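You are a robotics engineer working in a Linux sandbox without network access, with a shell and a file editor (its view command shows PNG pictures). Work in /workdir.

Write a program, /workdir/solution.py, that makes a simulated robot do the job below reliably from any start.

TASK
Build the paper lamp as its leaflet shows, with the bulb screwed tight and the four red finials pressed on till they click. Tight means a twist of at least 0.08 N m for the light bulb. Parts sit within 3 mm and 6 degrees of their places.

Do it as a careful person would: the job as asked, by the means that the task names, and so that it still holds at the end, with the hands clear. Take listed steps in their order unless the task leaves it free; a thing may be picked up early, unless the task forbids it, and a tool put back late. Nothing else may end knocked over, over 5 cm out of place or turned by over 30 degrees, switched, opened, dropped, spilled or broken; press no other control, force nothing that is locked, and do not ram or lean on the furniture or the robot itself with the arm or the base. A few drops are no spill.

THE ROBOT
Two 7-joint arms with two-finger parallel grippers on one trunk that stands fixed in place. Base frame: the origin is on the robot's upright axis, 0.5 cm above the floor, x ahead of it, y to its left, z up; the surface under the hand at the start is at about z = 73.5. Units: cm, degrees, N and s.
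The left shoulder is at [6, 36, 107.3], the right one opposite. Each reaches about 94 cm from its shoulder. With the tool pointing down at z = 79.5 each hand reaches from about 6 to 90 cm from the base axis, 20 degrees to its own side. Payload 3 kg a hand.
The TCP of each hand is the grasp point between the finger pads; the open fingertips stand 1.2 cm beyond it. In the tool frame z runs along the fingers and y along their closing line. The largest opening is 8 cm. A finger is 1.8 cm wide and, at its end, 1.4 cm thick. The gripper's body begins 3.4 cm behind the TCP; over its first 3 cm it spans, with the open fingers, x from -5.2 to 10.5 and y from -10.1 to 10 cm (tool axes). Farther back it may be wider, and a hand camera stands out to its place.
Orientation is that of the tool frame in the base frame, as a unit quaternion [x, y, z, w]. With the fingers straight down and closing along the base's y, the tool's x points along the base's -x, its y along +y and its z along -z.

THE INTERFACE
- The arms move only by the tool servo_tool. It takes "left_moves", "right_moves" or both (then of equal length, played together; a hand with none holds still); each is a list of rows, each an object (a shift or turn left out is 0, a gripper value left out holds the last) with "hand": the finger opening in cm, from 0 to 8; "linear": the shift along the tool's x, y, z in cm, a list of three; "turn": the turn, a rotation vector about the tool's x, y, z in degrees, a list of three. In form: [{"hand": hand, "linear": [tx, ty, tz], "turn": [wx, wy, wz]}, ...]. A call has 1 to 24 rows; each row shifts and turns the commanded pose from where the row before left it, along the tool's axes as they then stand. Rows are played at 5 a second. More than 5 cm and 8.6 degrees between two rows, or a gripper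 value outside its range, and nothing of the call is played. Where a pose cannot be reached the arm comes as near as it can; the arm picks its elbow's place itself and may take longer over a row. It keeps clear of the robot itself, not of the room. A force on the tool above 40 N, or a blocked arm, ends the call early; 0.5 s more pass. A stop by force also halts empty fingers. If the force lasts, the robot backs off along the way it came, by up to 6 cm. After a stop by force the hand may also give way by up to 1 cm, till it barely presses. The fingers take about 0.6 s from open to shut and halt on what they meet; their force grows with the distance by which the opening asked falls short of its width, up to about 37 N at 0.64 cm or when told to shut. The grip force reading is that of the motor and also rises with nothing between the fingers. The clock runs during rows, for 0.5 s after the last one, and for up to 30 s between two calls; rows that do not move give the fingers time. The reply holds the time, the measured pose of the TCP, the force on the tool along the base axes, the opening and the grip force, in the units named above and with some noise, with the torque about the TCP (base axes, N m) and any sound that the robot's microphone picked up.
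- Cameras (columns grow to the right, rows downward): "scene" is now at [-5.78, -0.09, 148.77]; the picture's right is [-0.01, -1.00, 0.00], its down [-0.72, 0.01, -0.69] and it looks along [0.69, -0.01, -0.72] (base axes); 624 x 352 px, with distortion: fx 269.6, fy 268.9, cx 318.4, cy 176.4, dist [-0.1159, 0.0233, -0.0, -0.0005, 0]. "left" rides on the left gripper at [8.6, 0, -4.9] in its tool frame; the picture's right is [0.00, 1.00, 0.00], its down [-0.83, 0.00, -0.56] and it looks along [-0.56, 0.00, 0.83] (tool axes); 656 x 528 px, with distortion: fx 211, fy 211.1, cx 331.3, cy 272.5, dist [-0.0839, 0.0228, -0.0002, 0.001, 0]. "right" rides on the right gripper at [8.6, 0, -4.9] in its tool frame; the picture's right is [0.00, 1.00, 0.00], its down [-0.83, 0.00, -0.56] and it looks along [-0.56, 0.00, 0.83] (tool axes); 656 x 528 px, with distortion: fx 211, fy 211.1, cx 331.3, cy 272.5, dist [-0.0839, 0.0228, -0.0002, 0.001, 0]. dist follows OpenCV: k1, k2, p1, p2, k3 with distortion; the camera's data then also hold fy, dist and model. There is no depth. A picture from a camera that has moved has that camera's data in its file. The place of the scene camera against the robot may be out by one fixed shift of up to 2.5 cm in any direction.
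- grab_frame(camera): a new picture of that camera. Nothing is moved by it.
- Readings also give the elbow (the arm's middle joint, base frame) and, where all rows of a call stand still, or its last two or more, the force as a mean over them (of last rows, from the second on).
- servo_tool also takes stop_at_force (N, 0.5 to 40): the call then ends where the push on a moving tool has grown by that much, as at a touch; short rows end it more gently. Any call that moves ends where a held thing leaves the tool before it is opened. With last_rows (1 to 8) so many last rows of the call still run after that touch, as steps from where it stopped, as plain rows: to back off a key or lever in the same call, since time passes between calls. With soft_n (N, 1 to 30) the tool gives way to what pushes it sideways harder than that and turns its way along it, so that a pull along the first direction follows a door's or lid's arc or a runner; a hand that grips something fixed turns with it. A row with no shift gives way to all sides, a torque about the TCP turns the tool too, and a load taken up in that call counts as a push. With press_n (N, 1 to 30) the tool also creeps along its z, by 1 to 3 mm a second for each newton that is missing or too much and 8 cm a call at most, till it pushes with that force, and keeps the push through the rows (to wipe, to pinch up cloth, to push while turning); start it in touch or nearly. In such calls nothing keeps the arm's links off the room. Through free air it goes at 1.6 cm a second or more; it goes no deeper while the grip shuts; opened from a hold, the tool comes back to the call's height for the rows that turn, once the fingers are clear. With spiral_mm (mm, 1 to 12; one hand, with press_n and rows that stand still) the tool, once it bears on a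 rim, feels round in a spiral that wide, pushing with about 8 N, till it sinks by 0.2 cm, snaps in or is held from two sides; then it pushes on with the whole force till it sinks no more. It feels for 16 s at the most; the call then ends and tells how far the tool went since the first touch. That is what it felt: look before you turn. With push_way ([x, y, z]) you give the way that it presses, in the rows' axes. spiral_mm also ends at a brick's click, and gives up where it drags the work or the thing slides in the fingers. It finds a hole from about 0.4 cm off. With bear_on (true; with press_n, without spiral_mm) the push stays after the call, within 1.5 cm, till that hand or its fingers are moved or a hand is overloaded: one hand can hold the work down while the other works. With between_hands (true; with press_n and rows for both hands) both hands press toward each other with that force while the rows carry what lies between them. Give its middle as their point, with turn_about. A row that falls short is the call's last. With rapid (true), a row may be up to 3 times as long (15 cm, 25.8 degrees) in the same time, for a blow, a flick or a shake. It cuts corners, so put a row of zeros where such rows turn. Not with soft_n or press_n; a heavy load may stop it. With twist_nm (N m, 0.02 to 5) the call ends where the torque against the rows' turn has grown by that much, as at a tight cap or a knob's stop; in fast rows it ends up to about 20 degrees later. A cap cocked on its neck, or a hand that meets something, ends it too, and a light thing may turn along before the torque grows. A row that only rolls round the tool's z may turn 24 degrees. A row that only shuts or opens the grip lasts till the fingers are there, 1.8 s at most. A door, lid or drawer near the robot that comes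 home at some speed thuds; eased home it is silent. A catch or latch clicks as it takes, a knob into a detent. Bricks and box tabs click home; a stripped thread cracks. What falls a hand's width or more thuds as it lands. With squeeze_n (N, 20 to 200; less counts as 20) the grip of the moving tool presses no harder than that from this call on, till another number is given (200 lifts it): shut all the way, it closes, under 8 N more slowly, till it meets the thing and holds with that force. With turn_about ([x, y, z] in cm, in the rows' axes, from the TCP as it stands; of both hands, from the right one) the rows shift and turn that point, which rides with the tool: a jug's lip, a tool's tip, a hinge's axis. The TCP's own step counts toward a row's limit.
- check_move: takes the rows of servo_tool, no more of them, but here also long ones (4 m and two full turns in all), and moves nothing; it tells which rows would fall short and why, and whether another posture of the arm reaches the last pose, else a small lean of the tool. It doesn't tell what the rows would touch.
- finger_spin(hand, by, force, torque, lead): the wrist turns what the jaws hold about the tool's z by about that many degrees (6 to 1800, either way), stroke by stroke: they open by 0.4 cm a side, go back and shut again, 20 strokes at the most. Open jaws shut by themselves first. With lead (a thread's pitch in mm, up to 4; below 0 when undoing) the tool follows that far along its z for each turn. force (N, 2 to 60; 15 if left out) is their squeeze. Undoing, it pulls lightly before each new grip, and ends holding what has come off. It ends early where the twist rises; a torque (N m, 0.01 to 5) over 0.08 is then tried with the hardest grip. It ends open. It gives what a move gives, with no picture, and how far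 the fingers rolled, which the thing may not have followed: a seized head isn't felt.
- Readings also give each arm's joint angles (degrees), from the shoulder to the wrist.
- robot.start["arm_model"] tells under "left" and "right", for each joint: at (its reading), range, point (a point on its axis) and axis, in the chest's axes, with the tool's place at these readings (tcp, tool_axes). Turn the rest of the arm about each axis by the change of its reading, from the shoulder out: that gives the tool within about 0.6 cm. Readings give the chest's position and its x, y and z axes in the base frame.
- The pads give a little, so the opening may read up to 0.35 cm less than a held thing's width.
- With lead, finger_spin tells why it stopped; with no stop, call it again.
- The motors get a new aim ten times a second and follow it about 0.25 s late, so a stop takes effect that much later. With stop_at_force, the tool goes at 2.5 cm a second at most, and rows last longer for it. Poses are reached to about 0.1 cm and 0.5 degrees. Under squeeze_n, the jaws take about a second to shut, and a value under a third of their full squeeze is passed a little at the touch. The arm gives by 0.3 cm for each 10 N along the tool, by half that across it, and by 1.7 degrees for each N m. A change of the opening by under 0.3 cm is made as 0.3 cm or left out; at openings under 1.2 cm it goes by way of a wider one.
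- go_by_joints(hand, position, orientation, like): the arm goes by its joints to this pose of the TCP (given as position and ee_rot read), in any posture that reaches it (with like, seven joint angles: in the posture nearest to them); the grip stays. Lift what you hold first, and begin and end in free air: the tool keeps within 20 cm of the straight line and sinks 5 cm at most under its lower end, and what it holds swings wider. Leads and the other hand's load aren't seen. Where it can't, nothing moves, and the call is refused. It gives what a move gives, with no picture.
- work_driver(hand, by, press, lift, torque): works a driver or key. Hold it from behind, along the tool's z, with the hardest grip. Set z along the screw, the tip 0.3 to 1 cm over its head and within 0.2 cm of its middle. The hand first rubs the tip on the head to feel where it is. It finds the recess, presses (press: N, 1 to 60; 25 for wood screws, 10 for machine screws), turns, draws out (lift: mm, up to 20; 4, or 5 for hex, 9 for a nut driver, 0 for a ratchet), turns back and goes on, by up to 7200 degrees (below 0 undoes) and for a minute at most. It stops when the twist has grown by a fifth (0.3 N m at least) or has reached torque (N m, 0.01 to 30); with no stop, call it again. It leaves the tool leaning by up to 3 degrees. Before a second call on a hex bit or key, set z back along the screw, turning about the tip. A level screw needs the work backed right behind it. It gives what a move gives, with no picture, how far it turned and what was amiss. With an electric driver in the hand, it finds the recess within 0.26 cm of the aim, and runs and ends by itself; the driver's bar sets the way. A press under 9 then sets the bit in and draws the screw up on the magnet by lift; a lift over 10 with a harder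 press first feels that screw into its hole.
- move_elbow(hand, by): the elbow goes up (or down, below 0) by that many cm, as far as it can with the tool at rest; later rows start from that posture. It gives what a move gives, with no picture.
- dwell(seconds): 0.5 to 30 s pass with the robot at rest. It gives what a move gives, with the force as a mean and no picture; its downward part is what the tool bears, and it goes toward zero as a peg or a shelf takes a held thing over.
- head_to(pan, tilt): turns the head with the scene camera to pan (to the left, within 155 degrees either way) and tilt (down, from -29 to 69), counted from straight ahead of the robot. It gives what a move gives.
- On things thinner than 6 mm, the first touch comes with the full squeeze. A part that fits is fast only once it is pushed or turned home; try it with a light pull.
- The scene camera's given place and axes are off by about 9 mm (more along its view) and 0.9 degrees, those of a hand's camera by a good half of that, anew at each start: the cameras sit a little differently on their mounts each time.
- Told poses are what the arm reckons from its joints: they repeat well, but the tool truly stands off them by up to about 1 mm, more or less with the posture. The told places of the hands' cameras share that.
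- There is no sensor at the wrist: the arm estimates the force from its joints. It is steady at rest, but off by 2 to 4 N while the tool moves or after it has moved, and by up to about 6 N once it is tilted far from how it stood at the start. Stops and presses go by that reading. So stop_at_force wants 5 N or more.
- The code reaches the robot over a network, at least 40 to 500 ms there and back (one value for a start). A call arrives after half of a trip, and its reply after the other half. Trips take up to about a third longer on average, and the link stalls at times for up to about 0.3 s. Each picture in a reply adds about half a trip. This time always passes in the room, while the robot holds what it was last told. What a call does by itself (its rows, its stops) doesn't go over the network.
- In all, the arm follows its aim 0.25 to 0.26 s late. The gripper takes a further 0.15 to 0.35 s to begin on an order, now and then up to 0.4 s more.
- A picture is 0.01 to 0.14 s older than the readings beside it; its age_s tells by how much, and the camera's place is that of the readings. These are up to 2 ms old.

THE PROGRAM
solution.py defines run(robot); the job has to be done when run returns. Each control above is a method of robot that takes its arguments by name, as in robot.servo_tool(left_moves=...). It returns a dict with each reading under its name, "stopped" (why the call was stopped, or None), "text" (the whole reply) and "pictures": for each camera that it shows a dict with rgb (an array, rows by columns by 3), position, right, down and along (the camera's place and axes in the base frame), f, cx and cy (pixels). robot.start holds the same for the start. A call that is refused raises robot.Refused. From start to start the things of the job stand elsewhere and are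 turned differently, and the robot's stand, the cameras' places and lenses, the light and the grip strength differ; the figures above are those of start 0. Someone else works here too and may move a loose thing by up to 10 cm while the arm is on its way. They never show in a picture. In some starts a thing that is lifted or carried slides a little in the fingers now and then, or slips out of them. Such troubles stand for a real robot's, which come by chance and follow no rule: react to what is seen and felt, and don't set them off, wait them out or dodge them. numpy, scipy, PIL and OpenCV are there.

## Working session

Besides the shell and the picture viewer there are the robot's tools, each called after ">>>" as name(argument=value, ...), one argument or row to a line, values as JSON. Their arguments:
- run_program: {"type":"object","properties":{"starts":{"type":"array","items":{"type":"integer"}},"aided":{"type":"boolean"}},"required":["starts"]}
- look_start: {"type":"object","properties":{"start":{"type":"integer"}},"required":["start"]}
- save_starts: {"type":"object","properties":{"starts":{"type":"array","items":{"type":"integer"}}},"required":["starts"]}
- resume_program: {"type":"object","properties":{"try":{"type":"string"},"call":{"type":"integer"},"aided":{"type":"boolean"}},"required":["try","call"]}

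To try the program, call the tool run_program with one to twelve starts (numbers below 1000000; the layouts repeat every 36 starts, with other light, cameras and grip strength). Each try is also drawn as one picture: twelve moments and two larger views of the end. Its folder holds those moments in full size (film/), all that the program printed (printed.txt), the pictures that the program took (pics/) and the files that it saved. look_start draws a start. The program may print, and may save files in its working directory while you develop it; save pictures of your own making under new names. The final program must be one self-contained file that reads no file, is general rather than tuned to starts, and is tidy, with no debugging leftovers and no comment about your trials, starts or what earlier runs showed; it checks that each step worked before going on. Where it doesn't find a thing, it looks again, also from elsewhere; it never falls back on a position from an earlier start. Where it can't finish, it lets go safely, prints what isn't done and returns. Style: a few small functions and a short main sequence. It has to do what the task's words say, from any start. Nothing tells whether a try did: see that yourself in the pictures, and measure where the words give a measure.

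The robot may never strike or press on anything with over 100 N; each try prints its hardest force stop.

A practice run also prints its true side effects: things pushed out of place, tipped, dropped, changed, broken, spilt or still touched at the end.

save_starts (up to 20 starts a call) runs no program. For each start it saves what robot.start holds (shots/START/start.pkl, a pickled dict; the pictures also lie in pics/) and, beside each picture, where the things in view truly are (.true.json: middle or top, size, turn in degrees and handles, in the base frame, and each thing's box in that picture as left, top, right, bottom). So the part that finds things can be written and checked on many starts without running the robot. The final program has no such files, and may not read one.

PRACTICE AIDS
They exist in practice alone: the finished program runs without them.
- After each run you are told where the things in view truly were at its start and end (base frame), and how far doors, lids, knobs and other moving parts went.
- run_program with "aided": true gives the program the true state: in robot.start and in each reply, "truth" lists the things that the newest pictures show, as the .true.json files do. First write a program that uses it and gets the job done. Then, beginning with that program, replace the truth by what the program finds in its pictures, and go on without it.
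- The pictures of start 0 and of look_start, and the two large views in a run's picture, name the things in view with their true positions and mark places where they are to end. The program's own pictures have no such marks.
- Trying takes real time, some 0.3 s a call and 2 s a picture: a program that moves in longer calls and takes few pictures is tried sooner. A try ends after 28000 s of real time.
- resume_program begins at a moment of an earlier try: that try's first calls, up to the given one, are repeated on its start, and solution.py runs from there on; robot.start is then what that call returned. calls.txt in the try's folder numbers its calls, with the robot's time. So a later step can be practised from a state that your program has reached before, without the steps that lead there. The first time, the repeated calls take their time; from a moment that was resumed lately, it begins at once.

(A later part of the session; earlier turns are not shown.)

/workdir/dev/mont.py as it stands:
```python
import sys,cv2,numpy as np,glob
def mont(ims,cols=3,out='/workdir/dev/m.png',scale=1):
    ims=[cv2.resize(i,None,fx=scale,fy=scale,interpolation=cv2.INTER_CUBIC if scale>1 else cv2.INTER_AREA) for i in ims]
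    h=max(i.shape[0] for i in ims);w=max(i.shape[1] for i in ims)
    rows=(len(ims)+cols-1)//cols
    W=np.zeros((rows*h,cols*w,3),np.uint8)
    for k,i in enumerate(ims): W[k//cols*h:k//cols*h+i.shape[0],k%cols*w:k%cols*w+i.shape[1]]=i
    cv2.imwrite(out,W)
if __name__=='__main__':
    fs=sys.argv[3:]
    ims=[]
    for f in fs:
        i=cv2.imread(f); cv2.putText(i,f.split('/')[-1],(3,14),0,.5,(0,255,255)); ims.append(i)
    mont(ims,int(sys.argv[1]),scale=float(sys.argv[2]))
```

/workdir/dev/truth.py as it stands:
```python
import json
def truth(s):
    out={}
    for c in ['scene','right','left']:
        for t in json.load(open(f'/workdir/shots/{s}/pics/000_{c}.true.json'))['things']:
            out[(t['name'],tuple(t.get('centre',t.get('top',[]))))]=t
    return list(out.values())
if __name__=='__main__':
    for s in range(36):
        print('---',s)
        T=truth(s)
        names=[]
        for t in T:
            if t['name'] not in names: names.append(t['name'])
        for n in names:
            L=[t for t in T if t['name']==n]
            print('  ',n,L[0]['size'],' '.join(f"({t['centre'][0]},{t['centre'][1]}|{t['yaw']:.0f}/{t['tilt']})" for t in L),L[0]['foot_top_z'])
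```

```bash
cd /workdir && cat src/d_see.py src/e_find.py
```

```text
# ---------------------------------------------------------------- seeing

class View:
    def __init__(self, arm, picture):
        self.arm, self.tool, self.picture = arm, arm.T, picture
        self.own_boxes = HAND.boxes + [box + [[-0.3], [0.3]] for box in fingers(arm.width).boxes]
        self.rgb = cv2.GaussianBlur(np.float32(picture["rgb"]), (0, 0), 0.7)
        slope = (cv2.Sobel(self.rgb, -1, 1, 0) + 1j * cv2.Sobel(self.rgb, -1, 0, 1)) / 8
        doubled = (slope ** 2).sum(2)
        doubled /= np.sqrt(abs(doubled) + 1e-6)
        self.edges = np.dstack([doubled.real, doubled.imag]) / (2 + 1.5 * np.percentile(abs(doubled), 25))

    @property
    def T(self):
        return self.tool @ self.arm.mount

    def pixels(self, points):
        x, y, z = np.moveaxis(apply(inv(self.T), points), -1, 0)
        x, y = (x / z.clip(0.1)).clip(-3, 3), (y / z.clip(0.1)).clip(-3, 3)
        k1, k2, p1, p2, _ = self.picture["dist"]
        r = x * x + y * y
        bend = 1 + k1 * r + k2 * r * r + 2 * p1 * y + 2 * p2 * x
        return np.stack([self.picture["f"] * (x * bend + p2 * r) + self.picture["cx"],
                         self.picture["fy"] * (y * bend + p1 * r) + self.picture["cy"]], -1)

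    def sees(self, points, things):
        """Which points are in the picture and hidden by none of the things, nor by the hand."""
        pixels = self.pixels(points)
        seen = ((pixels > 4) & (pixels < np.array(self.rgb.shape[1::-1]) - 5)).all(1)
        for T, boxes in [(self.tool, self.own_boxes)] + [(t.T, t.shape.boxes) for t in things]:
            eye = apply(inv(T), self.T[None, :3, 3]).T
            rays = apply(inv(T), points[seen]).T.copy() - eye + 1e-9
            clear, reach, skin = True, 1 / rays, 0.4 / norm(rays, axis=0)
            for low, high in boxes:
                a, b = (low[:, None] + 0.03 - eye) * reach, (high[:, None] - 0.03 - eye) * reach
                enter, leave = np.minimum(a, b).max(0), np.maximum(a, b).min(0)
                clear = clear & ((enter > leave) | (leave < 0) | (np.minimum(leave, enter + skin) > 1))
            seen[seen] = clear
        return seen

    def contours(self, group, things):
        """Points of the group at which the picture should show an edge, its normals, and weights.

        Edges that run close beside others blur into them and count for little.
        """
        found = []
        for thing in group:
            skin = thing.shape.skin
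            sight = unit(skin[:, :3] - apply(inv(thing.T), self.T[None, :3, 3]))
            rim = abs(dot(sight, skin[:, 3:])) < 0.05
            lines = np.r_[thing.shape.edges,
                          np.c_[skin[rim, :3], np.cross(sight[rim], skin[rim, 3:]), np.ones(rim.sum())]]
            found.append(np.c_[apply(thing.T, lines[:, :3]), lines[:, 3:6] @ thing.T[:3, :3].T, lines[:, 6]])
        lines = np.concatenate(found)
        points, ways, weights = np.split(lines[self.sees(lines[:, :3], things)], [3, 6], 1)
        pixels = self.pixels(points)
        normals = unit(self.pixels(points + 0.01 * ways) - pixels)[:, ::-1] * [1, -1]
        pairs = i, j = KDTree(pixels).query_pairs(4.5, output_type="ndarray").T
        beside = norm(np.cross(points[i] - points[j], ways[i]), axis=1) > 0.3
        weights[pairs[:, beside & (abs(dot(normals[i], normals[j])) > 0.85)]] *= 0.1
        some = np.unique(pixels // 3 @ [1, 1000], return_index=True)[1]
        return points[some], normals[some], weights[some]

    def profiles(self, points, normals):
        """How strong an edge runs across each normal, at each of the OFFSETS from its point."""
        places = np.float32(self.pixels(points)[:, None] + OFFSETS[:, None] * normals[:, None])
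        edges = cv2.remap(self.edges, places, None, cv2.INTER_CUBIC) if len(points) else places
        return dot(edges, np.c_[normals ** 2 @ [1, -1], 2 * normals.prod(1)][:, None]).clip(0)

    def colours(self, points):
        """The logarithms of red, green and blue at a grid of points."""
        return np.log(cv2.remap(self.rgb, np.float32(self.pixels(points)), None, cv2.INTER_LINEAR) + 3)

    def shows(self, name, points):
        """Where, on a grid of points, the picture has the colour of such a thing."""
        colour = self.colours(points)
        red, blue = colour[..., 0] - colour[..., 1], colour[..., 2] - colour[..., 1]
        return COLOURS[name](red, blue) if name in COLOURS else blue - red < 0.08


COLOURS = dict(board=lambda red, blue: blue - red > 0.1,
               bulb=lambda red, blue: (abs(red) < 0.13) & (blue > -0.22) & (blue - red < 0.13),
               finial=lambda red, blue: red > 0.62,
               leaflet=lambda red, blue: red < 0.62)
OFFSETS = np.arange(-24, 24.1, 0.5)    # pixels


def peaks(profiles):
    """The edges in the profiles: how sure each is (0 to 1), and its exact offset."""
    before, after = np.roll(profiles, 1, 1), np.roll(profiles, -1, 1)
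    sure = profiles ** 4 / (profiles ** 4 + 1) * ((profiles >= before) & (profiles > after))
    sure[:, [0, -1]] = 0
    before, after = np.roll(profiles, 2, 1), np.roll(profiles, -2, 1)
    return sure, OFFSETS + (0.5 * (after - before) / (2 * profiles - before - after).clip(1e-3)).clip(-1, 1)


def coarse_change(slopes, sure):
    """Tries random changes, ever closer round the best, for the one that meets the most edges."""
    some = RANDOM.permutation(len(slopes))[:600]
    slopes, sure, best = slopes[some], sure[some], np.zeros((1, slopes.shape[1]))
    for scale in (1.2, 0.5, 0.25, 0.12, 0.06):
        tries = np.r_[best, RANDOM.choice(best, 1500) + RANDOM.normal(0, scale, (1500, slopes.shape[1]))]
        width = 1.5 + 0.4 * scale * np.median(norm(slopes, axis=1))
        near = np.max([np.roll(sure, k, 1) * np.exp(-(k / width) ** 2) for k in range(-12, 13)], 0)
        index = (2 * (tries @ slopes.T - OFFSETS[0]) + 0.5).clip(0, len(OFFSETS) - 1).astype(int)
        score = near[np.arange(len(near)), index].mean(1) - 0.004 * dot(tries, tries)
        best = tries[np.argsort(-score)[:12]]
    return best[0]


def fine_change(slopes, sure, offsets, expected, so_far):
    """Least squares on the edges nearest to those expected, and how many points lie on an edge."""
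    rows = np.arange(len(slopes))
    for window in (2, 2, 1.5, 1.2, 1, 1):
        weights = sure / (1 + ((offsets - expected[:, None]) / window) ** 2) ** 2
        nearest = weights.argmax(1)
        weighted = slopes.T * weights[rows, nearest]
        change = np.linalg.solve(weighted @ slopes + np.eye(len(so_far)),
                                 weighted @ offsets[rows, nearest] - so_far)
        expected = slopes @ change
    return change, weights[rows, nearest].sum()


def fit(world, thing, views, spread, mount_spread=(0,) * 6, focus=None, hidden=0):
    """Moves a thing, with what rides on it, onto the edges in the views; tells how well they agree.

    The spread says how far x, y, z, yaw, pitch and roll may be off. With a mount spread, the place
    of the views' camera on its hand is corrected as well. Edges near a focus count the most.
    The less there is to be seen of the thing, the nearer the result comes to `hidden`.
    """
    group = [thing] + [t for t in world.things if t.base is thing]
    spreads, so_far, arm = np.r_[spread, mount_spread], np.zeros(12), views[0].arm
    about = lambda frame, change: frame @ pose(*change) @ inv(frame)
    pivot = thing.pivot()
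    hiding = [t for t in world.things if t is not thing] + [thing] * bool(len(thing.shape.edges))
    for turn in range(3):
        seen = []
        for view in views:
            points, normals, weights = view.contours(group, hiding)
            nudges = np.array([about(view.T, -d[6:]) @ about(pivot, d[:6]) for d in np.diag(spreads) / 100])
            slopes = 100 * dot(view.pixels(apply(nudges, points)) - view.pixels(points), normals).T
            if focus is not None:
                weights = weights * 5 / (1 + norm(points - focus, axis=1, keepdims=True) ** 2 / 25) ** 2
            if len(points) > 5:
                sure, offsets = peaks(view.profiles(points, normals))
                seen.append((slopes, sure * weights, offsets, weights))
        if not seen:
            return hidden
        together = [np.concatenate(column) for column in zip(*seen)]
        expected = [0 * slopes[:, 0] if turn else slopes @ coarse_change(slopes, sure / weights.mean())
                    for slopes, sure, _, weights in (seen if any(mount_spread) else [together])]
        change, hits = fine_change(*together[:3], np.concatenate(expected), so_far)
        so_far += change
        thing.put(about(pivot, change[:6] * spread) @ thing.T, thing.base)
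        arm.mount = arm.mount @ pose(*change[6:] * mount_spread)
    return (hits + 8 * hidden) / (together[3].sum() + 8)


def match(world, thing, views, spread):
    """Fits a thing, and tells from 0 to 1 how well both its edges and its colour agree."""
    agreement = fit(world, thing, views, spread)
    core = apply(thing.T, [0.4 * np.array(corner) + 0.6 * box.mean(0)
                           for box in thing.shape.boxes for corner in product(*box.T)])
    others = [t for t in world.things if t is not thing]
    right = np.concatenate([view.shows(thing.name, core[None])[0, view.sees(core, others)] for view in views])
    return agreement * (right.sum() + 0.5) / (len(right) + 0.5)


def best_match(world, thing, guesses, views, spread):
    """Fits from each guess and keeps the best result that is not in another thing's place."""
    results = [(0, thing.T)]
    for T in guesses:
        thing.put(T, thing.base)
        results.append((match(world, thing, views, spread) * vacant(world, thing, thing), thing.T))
    score, T = max(results, key=lambda result: result[0])
    thing.put(T, thing.base)
    return score


def sightings(world, thing, views, yaws):
    """Poses on the work surface at which the views show the thing's colour and outline, best first."""
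    cell, lying = 0.4, thing.kind.lying if thing.kind else pose()
    boxes = [apply(lying, list(product(*box.T))) for box in thing.shape.boxes]
    grid = np.dstack(np.mgrid[-40:40:cell, -64:64:cell])
    points = apply(world.board.T, np.dstack([grid, np.full(grid.shape[:2], np.mean(boxes, (0, 1))[2])]))
    region = np.ones(grid.shape[:2], bool)
    if thing is not world.board:
        region = (abs(grid - [4, 0]) < [23, 52]).all(2)
        region &= Relief(world, thing).depth(points[:, :, None], 0.2) < 0
    votes, counts = np.zeros((2, *region.shape), np.float32)
    others = [t for t in world.things if t not in (thing, world.board) and t.base is not thing]
    for view in views:
        seen = region.copy()
        seen[region] = view.sees(points[region], others)
        votes += seen * (2.0 * view.shows(thing.name, points) - 1)
        counts += seen
    if thing.name not in COLOURS:    # wood is as brown as the table round the board
        votes *= (abs(grid) < [17, 38]).all(2)
    scores = np.array([cv2.filter2D(votes / (counts + 0.5), -1, footprint(boxes, yaw, cell),
                                    borderType=cv2.BORDER_CONSTANT) for yaw in yaws])
    best, turn, found = scores.max(0), scores.argmax(0), []
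    while best.max() > 0.4 * scores.max() > 0 and len(found) < 4:
        at = np.unravel_index(best.argmax(), best.shape)
        z = 0 if thing is world.board or (abs(grid[at]) < (17.3, 38.3)).all() else TABLE
        found.append(world.board.T @ pose(*grid[at], z, yaws[turn[at]]) @ lying)
        best[norm(grid - grid[at], axis=2) < np.abs(boxes).max()] = 0
    return found


def footprint(boxes, yaw, cell):
    """A filter for the top view of the boxes: it adds up to 1 within them, and to -0.5 round them."""
    corners = apply(pose(yaw=yaw), boxes)[..., 1::-1] / cell
    half = int(abs(corners).max()) + 6
    inside = np.zeros((2 * half + 1,) * 2, np.float32)
    for box in corners:
        cv2.fillConvexPoly(inside, cv2.convexHull(np.int32(box + half + 0.5)), 1)
    around = cv2.dilate(inside, np.ones((9, 9))) - cv2.dilate(inside, np.ones((3, 3)))
    return inside / inside.sum() - 0.5 * around / around.sum()


# ---------------------------------------------------------------- finding

SEEN = 0.33    # the least match of a thing that is there

# How far x, y, z, yaw, pitch and roll may be off: at first sight, when seen before, and in the hand.
ROUGH = dict(plinth=(1, 1, 0.3, 4, 0, 0), frame=(1, 1, 0.1, 4, 0, 0), bulb=(0.6, 0.6, 0.4, 12, 6, 0),
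             finial=(0.4, 0.4, 0.2, 0, 0, 0), post=(0.15, 0.15, 0.05, 2, 0, 0),
             panel=(0.3, 0.1, 0.05, 1, 0, 2))
CLOSE = dict(ROUGH, plinth=(0.3, 0.3, 0.02, 2, 0, 0), frame=(0.3, 0.3, 0.02, 2, 0, 0),
             bulb=(0.3, 0.3, 0.03, 6, 1, 0), finial=(0.3, 0.3, 0.02, 0, 0, 0),
             board=(0.2, 0.2, 0.02, 0.3, 0, 0))
HELD = dict(bulb=(0.015, 0.03, 0.015, 0.3, 0.5, 0.3), post=(0.1, 0.05, 0.3, 0.3, 2, 0.5),
            panel=(0.05, 0.03, 0.3, 0.3, 2, 0.5), frame=(0.3, 0.1, 0.2, 1.5, 3, 2),
            finial=(0.015, 0.03, 0.015, 0, 0.3, 0.3))
SLID = (0.4, 0.05, 0.6, 1, 4, 1)


def locate(world, thing, views):
    """Tells whether the views show the thing: where it was, in a holder, or on the work surface."""
    guesses = [thing.T] + sightings(world, thing, views, ROUND if thing.name != "finial" else [0])
    if thing is world.plinth:
        guesses += [T @ pose(yaw=a) for T in guesses[1:2] for a in range(-30, 60, 15)]
    return best_match(world, thing, guesses, views, ROUGH[thing.name]) > SEEN


def search(world, thing):
    """Looks for a thing from ever more places, beginning where it was last."""
    x, y, _ = world.on_board(thing.T)
    spots = [(x - 4, y, 0), (x, y, 90), (x, y, 180)]
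    spots += sorted(product((-8, 10), (-36, -12, 12, 36), (0, 180)), key=lambda spot: abs(spot[1] - y))
    views = []
    for x, y, yaw in spots:
        arm = max(world.arms, key=lambda arm: arm.side * y - 10 * arm.parked)
        views.append(overlook(world, arm, world.board.T @ pose(x, y, 20, yaw * arm.side)))
        if len(views) > 1 and locate(world, thing, views):
            thing.lost = False
            return
    raise Trouble(f"a {thing.name} is nowhere to be seen")


def calibrate(world, arm):
    """Looks at the plinth from all sides, which shows how the camera sits on the hand."""
    x, y, z = world.plinth.T[:3, 3]
    s = arm.side
    tour = [world.board.T @ pose(2, 25 * s, 27), pose(x - 6, y + 14 * s, z + 22, roll=-30 * s),
            pose(x - 4, y + 3 * s, z + 23, 90 * s), pose(x - 14, y + 2 * s, z + 19, pitch=-20),
            pose(x - 2, y + 5 * s, z + 24, -90 * s), pose(x - 8, y + 3 * s, z + 22, 180, 25),
            world.board.T @ pose(12, 30 * s, 26, 180)]
    views = [overlook(world, arm, T) for T in tour]
    if fit(world, world.plinth, views, (0.5, 0.5, 0.5, 1, 0, 0), (0.4, 0.4, 0.6, 0.5, 0.5, 0.5)) < SEEN:
        raise Trouble("the views of the plinth do not agree")
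    return views


def face_grooves(world, post, views):
    """Turns a post's pose so that its grooves lie where the views show dark stripes and notches."""
    marks = [(1.2, z) for z in range(4, 16, 2)] + [(0.88, 16.4), (0.98, 16.4)]
    marks = np.array([[(x, y, z) for x, z in marks] for y in (0, -0.8, 0.8)])
    darkness = np.zeros(4)
    for (face, turn), view in product(enumerate(QUARTERS), views):
        x, y, z = sight = ((inv(post.T @ turn) @ view.T)[:3, 3] - marks[0]).T
        points = apply(post.T @ turn, marks)
        seen = view.sees(points[0], world.things) & np.where(marks[0, :, 2] < 16, x > 1.2 * abs(y), z > 4)
        light = view.colours(points).mean(2)
        darkness[face] += (light[1:].min(0) - light[0] - 0.2).clip(-0.2, 0.3) @ (seen / norm(sight, axis=0) ** 3)
    post.put(post.T @ QUARTERS[np.argmax(darkness + np.roll(darkness, -1))], post.base)


def survey(world):
    """Finds the board, the plinth, the leaflet and all parts."""
    board, views = world.board, []
    for arm in world.arms:
        follow(arm, [raised(arm.T, 112 - arm.T[2, 3]), pose(50, 20 * arm.side, 112) @ DOWN])
        views.append(arm.look())
    guesses = sightings(world, board, views, range(-40, 41, 2))
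    if not guesses:
        raise Trouble("the work board is not in sight")
    board.put(guesses[0])
    fit(world, board, views, (1, 1, 0.8, 1.5, 0, 0))
    leaflet = Thing("leaflet", pose())
    guesses = [board.T @ pose(21, y, TABLE, pitch=-63) for y in range(-10, 11, 5)]
    best_match(world, leaflet, guesses, views, (2, 2.5, 0, 6, 0, 0))
    world.things.append(leaflet)
    if not locate(world, world.plinth, views):
        search(world, world.plinth)
    world.things.append(world.plinth)
    views = [view for arm in reversed(world.arms) for view in calibrate(world, arm)]
    fit(world, board, views, (0.5, 0.5, 0.5, 1, 0, 0))
    fit(world, leaflet, views, (0.7, 0.7, 0.5, 1, 0, 0))
    for part in world.named("post") + world.named("panel"):
        fit(world, part, views, ROUGH[part.name])
        if part.name == "post":
            face_grooves(world, part, views)
    for name in ["frame", "bulb"] + 4 * ["finial"]:
        part = Thing(name, board.T)
        if not locate(world, part, views):
            search(world, part)
        world.things.append(part)
```

```bash
cd /workdir && cat src/f_handle.py
```

```text
# ---------------------------------------------------------------- handling

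def refit(world, thing, views, spread, focus=None):
    """Corrects a thing's pose, unless the views show that it is not there; tells which."""
    before = thing.local
    there = fit(world, thing, views, spread, focus=focus, hidden=0.7) > SEEN
    if not there:
        thing.local = before
    return there


def confirm(world, thing, views):
    """Measures a thing anew. If it is gone or has moved much, the step has to be planned again."""
    before = thing.middle
    thing.lost = not refit(world, thing, views, CLOSE[thing.name])
    if thing.lost or norm(thing.middle - before) > 0.8:
        raise Trouble(f"the {thing.name} is not where it was")


def sits_fast(world, arm, views):
    """Measures what a hand holds, which is alike in all its views; tells if it has not slid."""
    views = [copy(view) for view in views]
    for view in views:
        view.tool = arm.T
    if refit(world, arm.load, views, HELD[arm.load.name]):
        return True
    return not refit(world, arm.load, views[-3:], SLID)


def reach(world, arm, part, grasp, opening):
    """Brings the fingers to a part, looking at it on the way."""
    arm.grip(opening)
    travel(world, arm, part.T @ grasp @ READY)
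    confirm(world, part, [arm.look()])
    follow(arm, [part.T @ grasp @ READY])
    confirm(world, part, [arm.look()])
    T = part.T @ grasp
    if arm.move(T @ READY, T, step=0.4, stop_at_force=7)["stopped"]:
        withdraw(world, arm)
        raise Trouble(f"the fingers met something by the {part.name}")


def withdraw(world, arm):
    follow(arm, [arm.aim @ READY, Relief(world).above(arm, arm.aim @ READY, arm.tips())])


def seize(arm, part, grasp):
    arm.grip(0, part.kind.squeeze)
    miss = inv(arm.T) @ part.T @ grasp    # the jaws centre the part, but only across themselves
    part.put(arm.T @ pose(miss[0, 3], 0, miss[2, 3], pitch=turn_of(miss)[1]) @ inv(grasp), arm)
    arm.load, arm.opening = part, float(part.width(grasp))
    arm.check_load()


def pick(world, arm, part, grasp):
    reach(world, arm, part, grasp, part.width(grasp) + PLAY)
    seize(arm, part, grasp)
    follow(arm, [Relief(world, part).above(arm, arm.aim, arm.tips(), 2)])


def take_aim(world, arm, place, depth, views):
    """Measures the held part and the way into its place, from both sides and from straight above."""
    relief, T = Relief(world, arm.load), raised(place.T @ inv(arm.load.local), depth + 3)
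    for side in (3, -3, 0):
        spot = relief.above(arm, T @ pose(y=side), arm.tips())
        if not side or arm.strain(spot) < 0.96:
            go(world, arm, spot)
            views.append(arm.look())
    sits_fast(world, arm, views)
    confirm(world, place.base, views)
    refit(world, place.base, views, (0.1, 0.1, 0.05, 0.3, 0, 0), focus=raised(place.T, depth)[:3, 3])


def insert(world, arm, place):
    """Lowers the held part into its place, each time a little aside if it meets a rim; tells if it is in."""
    part = arm.load
    depth = part.kind.depth if place.seated else 1.6
    gap = lambda: part.T[2, 3] - place.T[2, 3]
    views = [arm.look()]
    sits_fast(world, arm, views)
    travel(world, arm, place.T @ inv(part.local))
    for attempt in range(12):
        take_aim(world, arm, place, depth, [] if attempt else views)
        nudge = pose(yaw=137.5 * attempt)[:3, 0] * 0.11 * attempt ** 0.5
        T = pose(*nudge) @ place.T @ inv(part.local)
        follow(arm, [raised(T, depth + 2), raised(T, depth + 0.6)])
        for height, step, force in (depth - 0.5, 0.1, 5), (0.3, 0.4, 8), (-0.3, 0.1, 6):
            if arm.move(raised(T, height), step=step, stop_at_force=force)["stopped"] or gap() > height + 0.3:
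                break
        if gap() < min(0.65, 0.62 * depth) and sits_fast(world, arm, [arm.look()]):
            return True
        follow(arm, [raised(T, depth + 1)])
    return False


def release(world, arm, place):
    part, arm.load = arm.load, None
    arm.grip(arm.width + PLAY)
    part.put(place.T)
    withdraw(world, arm)
    part.lost = not refit(world, part, [arm.look()], CLOSE[part.name])


def put_down(world, arm):
    """Frees a hand: puts its part in a safe place, or else sets it down where it is."""
    part = arm.load
    step = first_step(world, part, [place for place in rests(world, part) if not place.seated], [])
    if step and insert(world, arm, step.place):
        return release(world, arm, step.place)
    arm.move(raised(arm.aim, -30), step=0.4, stop_at_force=6)
    release(world, arm, part)


def transfer(world, step):
    arm, part, grasp, place = step
    world.sounds.clear()
    if not part.held:
        pick(world, arm, part, grasp)
    if not insert(world, arm, place):
        put_down(world, arm)
        raise Trouble(f"the {part.name} does not go in")
    release(world, arm, place)


def screw_tight(world, bulb):
    """Takes the bulb from straight above and turns it till it resists."""
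    arm, hold = easiest(world, bulb, grasps([pose(z=4.75)], ROUND, [0]))
    reach(world, arm, bulb, hold, bulb.kind.width + PLAY)
    for _ in range(5):
        if stop := arm.call("finger_spin", hand=arm.name, by=720, force=15, torque=0.13, lead=2.8)["stopped"]:
            break
    arm.grip(bulb.kind.width + PLAY)
    withdraw(world, arm)
    if "torque" not in str(stop):
        raise Trouble("the bulb does not get tight")
    bulb.local = pose(z=3.7)
    world.plinth.lost = not refit(world, world.plinth, [arm.look()], CLOSE["plinth"])


def press_home(world, finial):
    """Presses a finial down with the shut fingers, ever harder, till it has clicked."""
    arm, hold = easiest(world, finial, grasps([pose(z=1.4)], ROUND, (-15, 0, 15), [3.1]))
    reach(world, arm, finial, hold, 0)
    start = arm.aim
    for force in (15, 25, 34):
        arm.move(raised(start, -4.5), step=0.19, stop_at_force=force)
        follow(arm, [start])
        if world.sounds & {"snap", "click"}:
            settle(world, finial)
            finial.local = raised(finial.local, -0.2)
            return withdraw(world, arm)
    finial.lost = True
    raise Trouble("a finial does not click")


# ---------------------------------------------------------------- the job

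FASTEN = dict(bulb=screw_tight, finial=press_home)


def settle(world, part):
    """Tells whether a part stands in a seat; if so, it rides on the plinth from now on."""
    for place in sum(seats(world, part), []):
        miss = inv(place.T) @ part.T
        if not part.held and norm(miss[:3, 3]) < 0.8 and norm(turn_of(miss) / [8, 8, 20]) < 1:
            part.put(place.T, world.plinth)
    return part.seated


def advance(world, parts):
    """Takes one step toward having these parts built in."""
    for thing in world.things:
        if thing.lost:
            search(world, thing)
    for part in parts:
        if settle(world, part):
            if part.name in FASTEN:
                FASTEN[part.name](world, part)
            part.done = True
            return
    if held := [part for part in parts if part.held]:
        step = seating_step(world, held)
        return transfer(world, step) if step else put_down(world, held[0].base)
    step = rescue_step(world) or seating_step(world, parts) or clearing_step(world, parts[0])
    if not step:
        parts[0].lost = True
        raise Trouble(f"no hand can bring a {parts[0].name} to its seat")
    transfer(world, step)


def install(world, name):
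    """Builds in all parts of a kind; after a mishap it looks and plans anew."""
    mishaps = 0
    for _ in range(40):
        parts = [part for part in world.named(name) if not part.done]
        if not parts:
            return
        try:
            advance(world, parts)
        except Trouble as trouble:
            mishaps += 1
            if mishaps > 10:
                raise
            print(f"Trying again: {trouble}.")
    raise Trouble(f"a {name} takes too many steps")


def clear_hands(world):
    for arm in world.arms:
        try:
            if arm.load:
                put_down(world, arm)
            park(world, arm)
        except Trouble as trouble:
            print(f"The {arm.name} hand is not clear: {trouble}.")


def run(robot):
    world, to_do = World(robot), list(KINDS)
    try:
        survey(world)
        for name in KINDS:
            install(world, name)
            to_do.remove(name)
        print("The lamp is built.")
    except Trouble as trouble:
        print(f"Stopping: {trouble}. Not done: {', '.join(to_do)}.")
    clear_hands(world)
```

```bash
cd /workdir && cat dev/plantest.py dev/pt.sh dev/p4.py dev/tail.py dev/build.py dev/ed.py dev/ev.py dev/lg.sh
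```

```text
"""plantest.py STARTS [kinds]: the program's motions on a kinematic robot with true poses"""
import off
from off import *
from mk import mkworld
import kin
B=pickle.load(open('/workdir/dev/bulbs.pkl','rb'))
class Fake:
    class Refused(Exception):pass
    def init(s,w):
        s.w=w;s.q={a.name:np.array(a.joints) for a in w.arms};s.T={a.name:a.T for a in w.arms};s.width={'left':8,'right':8}
        s.ey=-99;s.lim=99;s.j3=0;s.miss=0;s.rows=0;s.ez=999;s.dev=0;s.n=0
    def reply(s,h,stopped=None,**k):
        T=s.T[h];return {h+'_position':T[:3,3].copy(),h+'_ee_rot':Rotation.from_matrix(T[:3,:3]).as_quat(),h+'_joint angles':s.q[h],h+'_grip_width':s.width[h],h+'_contact_force':[0,0,0],h+'_elbow':kin.fk(h,s.q[h])[1][3],'stopped':stopped,'text':'','heard':'snap',**k}
    def check(s,h):
        T,P,_=kin.fk(h,s.q[h]);s.miss=max(s.miss,norm((T-s.T[h])[:3,3]))
        ey=apply(inv(s.w.board.T),P[2:5])[:,1]
        if ey.max()>max(s.ey,46.5):
            import traceback;s.eo=f" {'>'.join([f.name for f in traceback.extract_stack()][3:-6])}{s.q[h][:3].round()}{ey.round()} tcp{s.w.on_board(s.T[h]).round()} sh{apply(inv(s.w.board.T),P[:1])[0,1]:.0f}".replace('  ',' ')
        s.ey=max(s.ey,ey.max());s.j3=max(s.j3,abs(s.q[h][2]));s.ez=min(s.ez,P[3,2])
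        r=np.array(kin.AM[h]['range']);m=np.minimum(s.q[h]-r[:,0],r[:,1]-s.q[h])
        if (m.min()<0 or s.miss>.3 or s.j3>90) and not hasattr(s,'bad'):
            import traceback;s.bad=1;s.o+=f" !{[f.name for f in traceback.extract_stack()][3:-1]}{s.q[h].round()}{s.T[h][:3,3].round()}{s.T[h][:3,2]}".replace("', '",'>').replace('follow>move>play>call>','').replace('  ',' ');raise KeyboardInterrupt
        if m.min()<s.lim:s.lim=m.min();s.lj=m.argmin()+1
    def servo_tool(s,left_moves=None,right_moves=None,**k):
        h='left' if left_moves else 'right'
        for r in left_moves or right_moves:
            if 'hand' in r: s.width[h]=r['hand'] or s.wd;continue
            D=pose(*r['linear']);D[:3,:3]=Rotation.from_rotvec(r['turn'],degrees=True).as_matrix()
            s.T[h]=s.T[h]@D;s.rows+=1
            if norm(r['linear'])>.15 or norm(r['turn'])>1: s.q[h]=kin.ik(h,s.q[h],s.T[h]);s.check(h)
        return s.reply(h)
    def go_by_joints(s,hand,position,orientation,like):
        q0=s.q[hand];like=np.array(like);k=18*np.exp(-abs(like[1])/6);like[[0,2]]+=-k,k;s.n+=1
        s.q[hand]=kin.ik(hand,like,s.T[hand],10);s.check(hand)
        s.dev=max(s.dev,norm((kin.fk(hand,(q0+s.q[hand])/2)[0]-s.T[hand])[:3,3]));return s.reply(hand)
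    def finger_spin(s,hand,**k): return s.reply(hand,'the twist at the wrist rose to the torque asked for',**{'fingers rolled':900})
import os
_fit,_fg=off.fit,off.face_grooves
def quiet(s):
    if os.environ.get('SMOKE'):
        pics=pickle.load(open(f'/workdir/shots/{s}/start.pkl','rb'))['pictures']
        def undo(f):
            def g(w,t,V,*a,**k):
                L,M=t.local,V[0].arm.mount;f(w,t,V,*a,**k);t.local,V[0].arm.mount=L,M;return 1.0
            return g
        off.fit,off.face_grooves=undo(_fit),undo(_fg);Arm.look=lambda a:View(a,pics[a.name]);return
    off.fit=lambda *a,**k:1.0;off.face_grooves=lambda *a:None;Arm.look=lambda a:types.SimpleNamespace(arm=a,tool=a.T)
_tr=off.transfer
def transfer(w,st):
    ln=lambda T:round(np.degrees(np.arccos(min(1,-T[2,2]))));a,b=ln(st.part.T@st.grasp),ln(st.place.T@st.grasp)
    R=st.arm.robot
    if R.kind!=st.part.name:R.o+=' |'+st.part.name[:2]
    R.wd=float(st.part.width(st.grasp));R.kind=st.part.name;sk=round(np.degrees(np.arcsin(abs(st.grasp[2,1]))))
    R.o+=f" {st.arm.name[0]}{a}"+f"/{b}"*(abs(a-b)>2)+f"s{sk}"*(sk>3)+'*'*(not st.place.seated)
    _tr(w,st)
off.transfer=transfer
def setup(s):
    R=Fake();w,st=mkworld(s,R);R.init(w);R.o=f'{s}';R.kind=None;quiet(s)
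    w.named('bulb')[0].put(B[s][0]);w.named('leaflet')[0].put(B[s][1])
    for a in w.arms: follow(a,[raised(a.T,112-a.T[2,3]),pose(50,20*a.side,112)@DOWN])
    return w,R
if __name__=='__main__':
  for s in eval(sys.argv[1]):
    w,R=setup(s);t0=time.time()
    if 'su' in (sys.argv[2:]+['su'])[0]:
        try:
            keep=w.things;w.things=[t for t in keep if t.name not in('bulb','frame','finial')]
            for a in w.arms[::-1]:calibrate(w,a)
        except Trouble as e:R.o+=f' FAIL(su:{e})'
        except KeyboardInterrupt:pass
        w.things=keep
    for name in KINDS:
        for k in range(24):
            parts=[t for t in w.things if t.name==name and not t.done]
            try:
                if name[:2] not in (sys.argv[2:]+[name])[0]: raise Trouble('')
                if not parts or hasattr(R,'bad'):break
                advance(w,parts)
            except KeyboardInterrupt:break
            except Trouble as e:
                if str(e):R.o+=f' FAIL({name[:2]}:{str(e)[-14:]} {[w.on_board(p.T)[:2].round() for p in parts]})'
                for p in parts: p.put(seats(w,p)[0][0].T,w.plinth);p.done=True;p.lost=False
                for a in w.arms:a.load=None
                break
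    print(R.o,f'|| ey{R.ey:.0f} j{R.j3:.0f} d{R.dev:.1f} n{R.n}'+getattr(R,'eo','')+f' lim{R.lj}:{R.lim:.0f}'*bool(R.lim<8)+f' miss{R.miss:.1f}'*bool(R.miss>.2),f'{time.time()-t0:.0f}s',flush=True)
# pt.sh LIST1 LIST2 [kinds]
export OMP_NUM_THREADS=1 OPENBLAS_NUM_THREADS=1
cd /workdir/dev; python3 plantest.py "$1" $3 > p1.txt 2>&1 & python3 plantest.py "$2" $3 > p2.txt 2>&1; wait; cat p1.txt p2.txt | sed 's/array//g; s/ |/|/g' | cut -c1-260
from plantest import *
def why(w,part,n=2,G=None):
    G=usable_grasps(part) if G is None else np.array(G);relief=Relief(w,part);shut=fingers(0.01).cloud(1);op=shut + np.sign(shut) * [0, 0.5, 0] * (part.width(G) + PLAY)[:, None, None];o=[]
    lift = relief.depth(apply(part.T, part.shape.cloud(1.5)), CLEAR) + HEADROOM
    for arm in w.arms:
        T=part.T@G;k=(T[:,2,2]<-.45)&(abs(T[:,2,1])<.45)&(arm.strain(T)<1.2);T=T[k];tips=op[k]
        if not k.any():continue
        A,B=relief.above(arm,T,tips,lift),relief.above(arm,T@READY,tips)
        V=np.array([relief.depth(apply(T,tips),.2)+.1,relief.depth(apply(T,HAND_POINTS),.6)+.1,relief.depth(arm.forearm(T),CLEAR)+.1,relief.rise(arm,T@READY,tips,.2),10*(arm.strain(T)-1),10*(arm.strain(A)-.96),10*(arm.strain(B)-.96)]).clip(0)
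        for i in np.argsort(V.clip(0,3).sum(0))[:n]:
            hp=HAND_POINTS[relief.depth(apply(T[i],HAND_POINTS)[:,None],.6).argmax()];L=[arm.limb(t[:3,3],t[:3,2]) for t in (T[i],A[i])]
            o.append((V[:,i].clip(0,3).sum(),arm.name[0],f'ok{(V.sum(0)==0).sum()}',*[f'{a}{v:.1f}' for a,v in zip('tips hand arm ready reach reachA reachB'.split(),V[:,i]) if v>0],hp if V[1,i] else '','x,z',(inv(w.board.T)@T[i])[:3,[0,2]].T.ravel(),f'span {L[0].span:.1f},{L[1].span:.1f} bend {L[0].bend:.2f},{L[1].bend:.2f} roll {arm.posture(T[i])[6]:.0f}'))
    for x in sorted(o,key=lambda x:x[0])[:n]:print('  ',*x[1:])
def build(w,*names):
    for n in names:
        for p in w.named(n):
            if not p.done:p.put(seats(w,p)[0][0].T,w.plinth);p.done=True
near=lambda w,n,at:min(w.named(n),key=lambda t:norm(w.on_board(t.T)[:2]-at))


# ======================= development logging (not part of the program)
import pickle as _pk, traceback as _tb, time as _time
np.set_printoptions(precision=2, suppress=True, linewidth=220)
_L=open('log.txt','w');_F=[];_S={};_G=dict(n=0,pics=0,w=None,clock=0)
def _log(*a): print(f"[{_G['n']}]",*a,file=_L,flush=True)
def _xyz(T): return np.r_[T[:3,3],Rotation.from_matrix(T[:3,:3]).as_euler('ZYX',degrees=True)]
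class _Robot:
    def __init__(s,r): s.r=r;s.start=dict(r.start);s.Refused=r.Refused
    def __getattr__(s,name):
        def f(**k):
            if _G['w'] and _G['w'].plinth in _G['w'].things:_S[_G['n']]=_state(_G['w'])
            rep=getattr(s.r,name)(**k);_G['n']+=1;_G['clock']=rep.get('clock',_G['clock'])
            if name=='grab_frame':
                p=rep['pictures'][k['camera']];p['id']=_G['n'];cv2.imwrite(f"v{_G['n']}.jpg",np.asarray(p['rgb'])[...,::-1],[cv2.IMWRITE_JPEG_QUALITY,98,cv2.IMWRITE_JPEG_SAMPLING_FACTOR,0x111111])
                if 'truth' in rep:_S[('truth',_G['n'])]=rep['truth']
            else:
                h=k.get('hand') or ('left' if 'left_moves' in k else 'right')
                extra={a:b for a,b in rep.items() if not a.startswith(('left','right','chest','head','stopped')) and a not in('text','pictures','clock','truth','stopped')}
                _log(name[:5],h[0],f"t{_G['clock']:.0f}",len(k.get(h+'_moves',[])),k.get('stop_at_force',''),rep.get(h+'_position'),'F',rep.get(h+'_contact_force'),'w',rep.get(h+'_grip_width'),'j3',rep.get(h+'_joint angles',[0]*3)[2],(rep.get('stopped') or '').replace('stopped in ','').replace('the force on the tool changed by as much','F').replace(' hand)',')')[:28],extra or '',f"gap{_G['st'].part.T[2,3]-_G['st'].place.T[2,3]:.2f}" if k.get('stop_at_force') and 'st' in _G and _G['st'].part.held else '')
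            return rep
        return f
def _state(w):
    ix=lambda b:None if b is None else b.name if isinstance(b,Arm) else w.things.index(b)
    return dict(things=[(t.name,t.local.copy(),ix(t.base),(t.lost,t.done)) for t in w.things],arms=[{k:v for k,v in vars(a).items() if k in('mount','told_mount','opening','parked')} for a in w.arms])
_fit=fit
def fit(world,thing,views,spread,*a,**k):
    T0=thing.T.copy();P=thing.pivot();others=[(t.name,t.T.copy(),t.base is thing) for t in world.things if t is not thing]
    vs=[dict(pic={x:y for x,y in v.picture.items() if x!='rgb'},T=v.tool,w=v.width,cam=v.arm.name,mount=v.arm.mount) for v in views]
    r=_fit(world,thing,views,spread,*a,**k)
    _F.append(dict(name=thing.name,T0=T0,T=thing.T.copy(),spread=spread,held=isinstance(thing.base,Arm),others=others,views=vs,r=r))
    _log(f'   fit#{len(_F)-1}',thing.name,'held'*isinstance(thing.base,Arm),len(views),f'{r:.2f}',_xyz(inv(P)@thing.T@inv(T0)@P))
    return r
_vi=View.__init__
def _v2(s,arm,p): _vi(s,arm,p);s.width=arm.width
View.__init__=_v2
_transfer=transfer
def transfer(world,st):
    _S[_G['n']]=_state(world);ln=lambda T:round(np.degrees(np.arccos(min(1,-T[2,2]))))
    m=f"{st.part.name[:4]}@{_G['n']}{st.arm.name[0]}{ln(st.part.T@st.grasp)}/{ln(st.place.T@st.grasp)}"+'*'*(not st.place.seated);_G['st']=st
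    print(m,end=' ');_log('=====',m,world.on_board(st.part.T),'->',world.on_board(st.place.T),'grasp',_xyz(st.grasp@DOWN).round(1))
    _transfer(world,st)
_survey=survey
def survey(w):
    _G['w']=w
    if not _RESUME: return _survey(w)
    n,S=_pk.loads(_RESUME);_G['n']+=n
    w.things=[Thing(a,b) for a,b,_,_ in S['things']];A={a.name:a for a in w.arms}
    for t,(_,_,b,seat) in zip(w.things,S['things']): t.base=None if b is None else A.get(b) or w.things[b];t.lost,t.done=seat if isinstance(seat,tuple) else (False,seat is not None)
    w.board,w.plinth=w.named('board')[0],w.named('plinth')[0]
    for a,d in zip(w.arms,S['arms']): vars(a).update(d);a.load=next((t for t in w.things if t.base is a),None)
class Trouble(Exception):
    def __init__(s,m): super().__init__(m);_log('TROUBLE',m,[f.name for f in _tb.extract_stack()[-6:-1]])
_run=run
def run(robot):
    r=_Robot(robot);t0=_time.process_time()
    if _RESUME: r.start['pictures']={h:r.grab_frame(camera=h)['pictures'][h] for h in('left','right')}
    try: _run(r)
    except Exception as e: _log(_tb.format_exc());print('\nEXC',repr(e)[:200],[f'{f.name}:{f.lineno}' for f in _tb.extract_tb(e.__traceback__)][-4:])
    print(f"END calls {_G['n']} clock {_G['clock']:.0f} cpu {_time.process_time()-t0:.0f}")
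    _pk.dump((_F,_S),open('dump.pkl','wb'))
import sys,glob,pickle
s=''.join(open(f).read() for f in sorted(glob.glob('/workdir/src/[a-z]_*.py')))
if sys.argv[1:]!=['final']:
    R=None;a=sys.argv[1:]
    ex=[x for x in a if x.endswith('.py')];a=[x for x in a if x not in ex]
    if a:
        n=int(a[1]);R=pickle.dumps((n,pickle.load(open(f'/workdir/runs/{a[0]}/dump.pkl','rb'))[1][n]))
    s+=open('/workdir/dev/tail.py').read()+f'\n_RESUME={R!r}\n'+''.join(open(x).read() for x in ex)
open('/workdir/solution.py','w').write(s)
compile(s,'s','exec')
import glob
P=lambda p:glob.glob(f'/workdir/src/{p}_*.py')[0] if len(p)==1 else '/workdir/'+p
def sub(p,a,b):
    p=P(p);s=open(p).read();assert s.count(a)==1,(p,a,s.count(a));open(p,'w').write(s.replace(a,b))
def cut(p,a,z,b):
    p=P(p);s=open(p).read();i=s.index(a);j=s.index(z,i) if z else len(s);open(p,'w').write(s[:i]+b+s[j:])
"""ev.py RUN [start...]: notable events of a batch"""
import sys,glob,re
for d in sorted(glob.glob(f'/workdir/runs/{sys.argv[1]}_*'),key=lambda d:int(d.split('start')[1])):
    s=d.split('start')[1]
    if sys.argv[2:] and s not in sys.argv[2:]:continue
    o=[];cur=None;n=0
    def flush():
        if n>1:o.append(f'{cur}x{n}')
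    for l in open(d+'/log.txt'):
        c=l.split()[0] if l.strip() else ''
        if '=====' in l: flush();cur=l.split()[2];n=0
        if re.search(r'servo . t\d+ \d+ 5 \[',l):n+=1
        m=re.search(r"'heard': '([^']*)'",l)
        if m:o.append(f'{c}{m[1]}' if m[1]!='snap' else 'snap'+l.split()[5].split('[')[0])
        m=re.search(r'j3 \S+ (.*)',l)
        if m and m[1].strip() and 'F as' not in m[1] and not m[1].strip().startswith('{') and 'twist' not in m[1]:o.append(f'{c}{m[1][:30]}')
        m=re.search(r'fit#(\d+) (\w+) (held)? ?(\d+) ([\d.]+) \[(.*)\]',l)
        if m and cur:
            v=[abs(float(x)) for x in m[6].split()]
            if (float(m[5])<.4 or m[3] and (max(v[:3])>.35 or max(v[3:])>6)) and (not o or not o[-1].startswith(c)):o.append(f"{c}#{m[1]}{m[2][:3]}{'H'*bool(m[3])}{m[5][1:]}"+(f"({max(v[:3]):.1f},{max(v[3:]):.0f})" if m[3] else ''))
    flush();print(s+':',*o)
# lg.sh RUN FROM [TO] [grep]
awk -v a=$2 -v b=${3:-99999} '{n=$1;gsub(/[][]/,"",n)} n+0>=a && n+0<=b' /workdir/runs/$1*/log.txt | sed 's/servo //; s/  */ /g; s/\[ /[/g; s/ \]/]/g; s/, / /g; s/-0\. /0 /g; s/\b0\. /0 /g; s/\b0\.\([0-9]\)/.\1/g' | grep -E "${4:-.}" | cut -c1-170
```

```bash
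cd /workdir && ls; ls runs | tail -30; ls shots | head -50 | tr '\n' ' '; cat dev/off.py dev/fv.py dev/er.py
```

```text
dev
pics
runs
shots
solution.py
src
start0
021_start1
022_start2
022_start5
022_start6
022_start7
023_start20
024_start1
024_start11
024_start13
024_start2
024_start3
024_start5
024_start6
024_start7
025_start2
025_start3
025_start5
025_start7
026_start2
026_start7
027_start1
027_start11
027_start13
027_start14
027_start15
027_start2
027_start3
027_start5
027_start6
027_start7
0 1 10 11 12 13 14 15 16 17 18 19 2 20 21 22 23 24 25 26 27 28 29 3 30 31 32 33 34 35 4 5 6 7 8 9 import sys,time,types,pickle,glob
sys.path.insert(0,'/workdir/dev')
from truth import truth
from mont import mont
exec(''.join(open(f).read() for f in sorted(glob.glob('/workdir/src/[a-z]_*.py'))))
np.set_printoptions(precision=2,suppress=True,linewidth=220)
def load(path):
    D=pickle.load(open(path,'rb'));arms={};V=[]
    for d in D:
        a=arms.setdefault(d['cam'],types.SimpleNamespace(name=d['cam'],mount=d['told'],told_mount=d['told']))
        a.T,a.width=d['T'],d['w'];V.append(View(a,d['pic']))
    return arms,V
def xyz(T): return np.r_[T[:3,3],Rotation.from_matrix(T[:3,:3]).as_euler('ZYX',degrees=True)]
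def draw(v,group,things,z=2,pad=25):
    P,n,_=v.contours(group,things);uv=v.pixels(P)
    if not len(uv): uv=np.array([[0,0],[655,527.]])
    lo=np.clip(uv.min(0)-pad,0,[600,480]).astype(int);hi=np.clip(uv.max(0)+pad,20,[656,528]).astype(int)
    if z>20: z=z/max(hi-lo)
    im=cv2.resize((255*(np.asarray(v.picture['rgb'])[lo[1]:hi[1],lo[0]:hi[0],::-1]/255)**.7).astype(np.uint8),None,fx=z,fy=z,interpolation=cv2.INTER_CUBIC)
    for p in ((uv-lo+.5)*z-.5): cv2.circle(im,(int(round(p[0])),int(round(p[1]))),1,(0,255,0),-1)
    return im
"""fv.py RUN fit#... : overlays of logged fits (red = before, green = after)"""
from off import *
def restore(run,f):
    arms={};V=[]
    for d in f['views']:
        a=arms.setdefault(d['cam'],FakeArm(d['cam']));a.T,a.width,a.mount=d['T'],d['w'],d['mount']
        V.append(View(a,dict(d['pic'],rgb=cv2.imread(f"{run}/v{d['pic']['id']}.jpg")[...,::-1])))
    t=Thing(f['name'],f['T0'])
    if f['held']:t.put(f['T0'],a)
    w=World.__new__(World);w.things=[t];w.arms=list(arms.values())
    for n,T,r in f['others']:
        o=Thing(n,T);w.things.append(o)
        if r:o.put(T,t)
    w.board=w.named('board')[0];w.plinth=(w.named('plinth')+[None])[0]
    return w,t,V
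class FakeArm(Arm):
    T=width=None
    def __init__(s,n):s.name=n
def rundir(r): return glob.glob(f'/workdir/runs/{r}')[0] if '_' in r else glob.glob(f'/workdir/runs/{r}_*')[0]
def dump(r): return pickle.load(open(rundir(r)+'/dump.pkl','rb'))
if __name__=='__main__':
    ims=[];size=int(sys.argv[1])
    for k in sys.argv[2:]:
        if k.startswith('0') or '_' in k: run=rundir(k);F,S=dump(k);continue
        full=k.endswith('f');f=F[int(k.rstrip('f'))];w,t,V=restore(run,f);t.put(f['T'],t.base)
        g=w.things if full else [t]+[o for o in w.things if o.base is t]
        im=draw(V[-1],g,w.things,size);cv2.putText(im,f"{k} {f['r']:.2f}",(3,14),0,.5,(0,255,255));ims.append(im)
    mont(ims,min(len(ims),1400//size))
"""errors of logged fits against the logged truth, in the tool frame of the last view"""
from fv import *
MID=dict(finial=1.25,post=9.45,panel=7.45,frame=.7,bulb=3.29,plinth=2.58)
def cases(batch,name):
    for d in sorted(glob.glob(f'/workdir/runs/{batch}_*')):
        F,S=pickle.load(open(d+'/dump.pkl','rb'))
        for i,f in enumerate(F):
            if f['name']!=name:continue
            tr=[t for t in S.get(('truth',f['views'][-1]['pic']['id']),[]) if name in t['name']]
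            c=apply(f['T'],[[0,0,MID[name]]])[0]
            if tr:
                t=min(tr,key=lambda t:norm(t['centre']-c))
                if norm(t['centre']-c)<1.2 and f['r']>.33: yield d,i,f,t
def err(T,f,t): return (apply(T,[[0,0,MID[f['name']]]])[0]-t['centre'])@f['views'][-1]['T'][:3,:3]
if __name__=='__main__':
  for name in MID:
    G={}
    for d,i,f,t in cases(sys.argv[1],name):
        n=len(f['views']);near=norm(f['views'][-1]['T'][:3,3]-t['centre'])
        key=('held' if f['held'] else 'free',1 if n==1 else 3 if n<6 else 14,'focus' if f['spread'][0]==.1 and name=='plinth' else '')
        G.setdefault(key,[]).append(np.r_[err(f['T0'],f,t),err(f['T'],f,t)])
    for k,E in sorted(G.items()):
        E=np.array(E);print(name,*k,len(E),'before',E.mean(0)[:3],E.std(0)[:3],'after',E.mean(0)[3:],E.std(0)[3:],'max',abs(E[:,3:]).max(0))
```

```bash
cd /workdir && time SMOKE=1 sh dev/pt.sh "[2]" "[3]"; python3 dev/build.py
```

```text
2|bu l37/40|po l0 l10 l0 l0|pa r10 r0 r0 r0|fr l0|fi l0 r10 r0 r25|| ey42 j46 d0.6 n15 79s
3|bu l12s20* r36/40|po l10 l0 l0 l0|pa l10 r20 r10 r0* l0|fr l0|fi l10 r35 r5|| ey40 j47 d0.8 n16 69s
real	1m19.456s
user	2m20.676s
sys	0m6.732s
```

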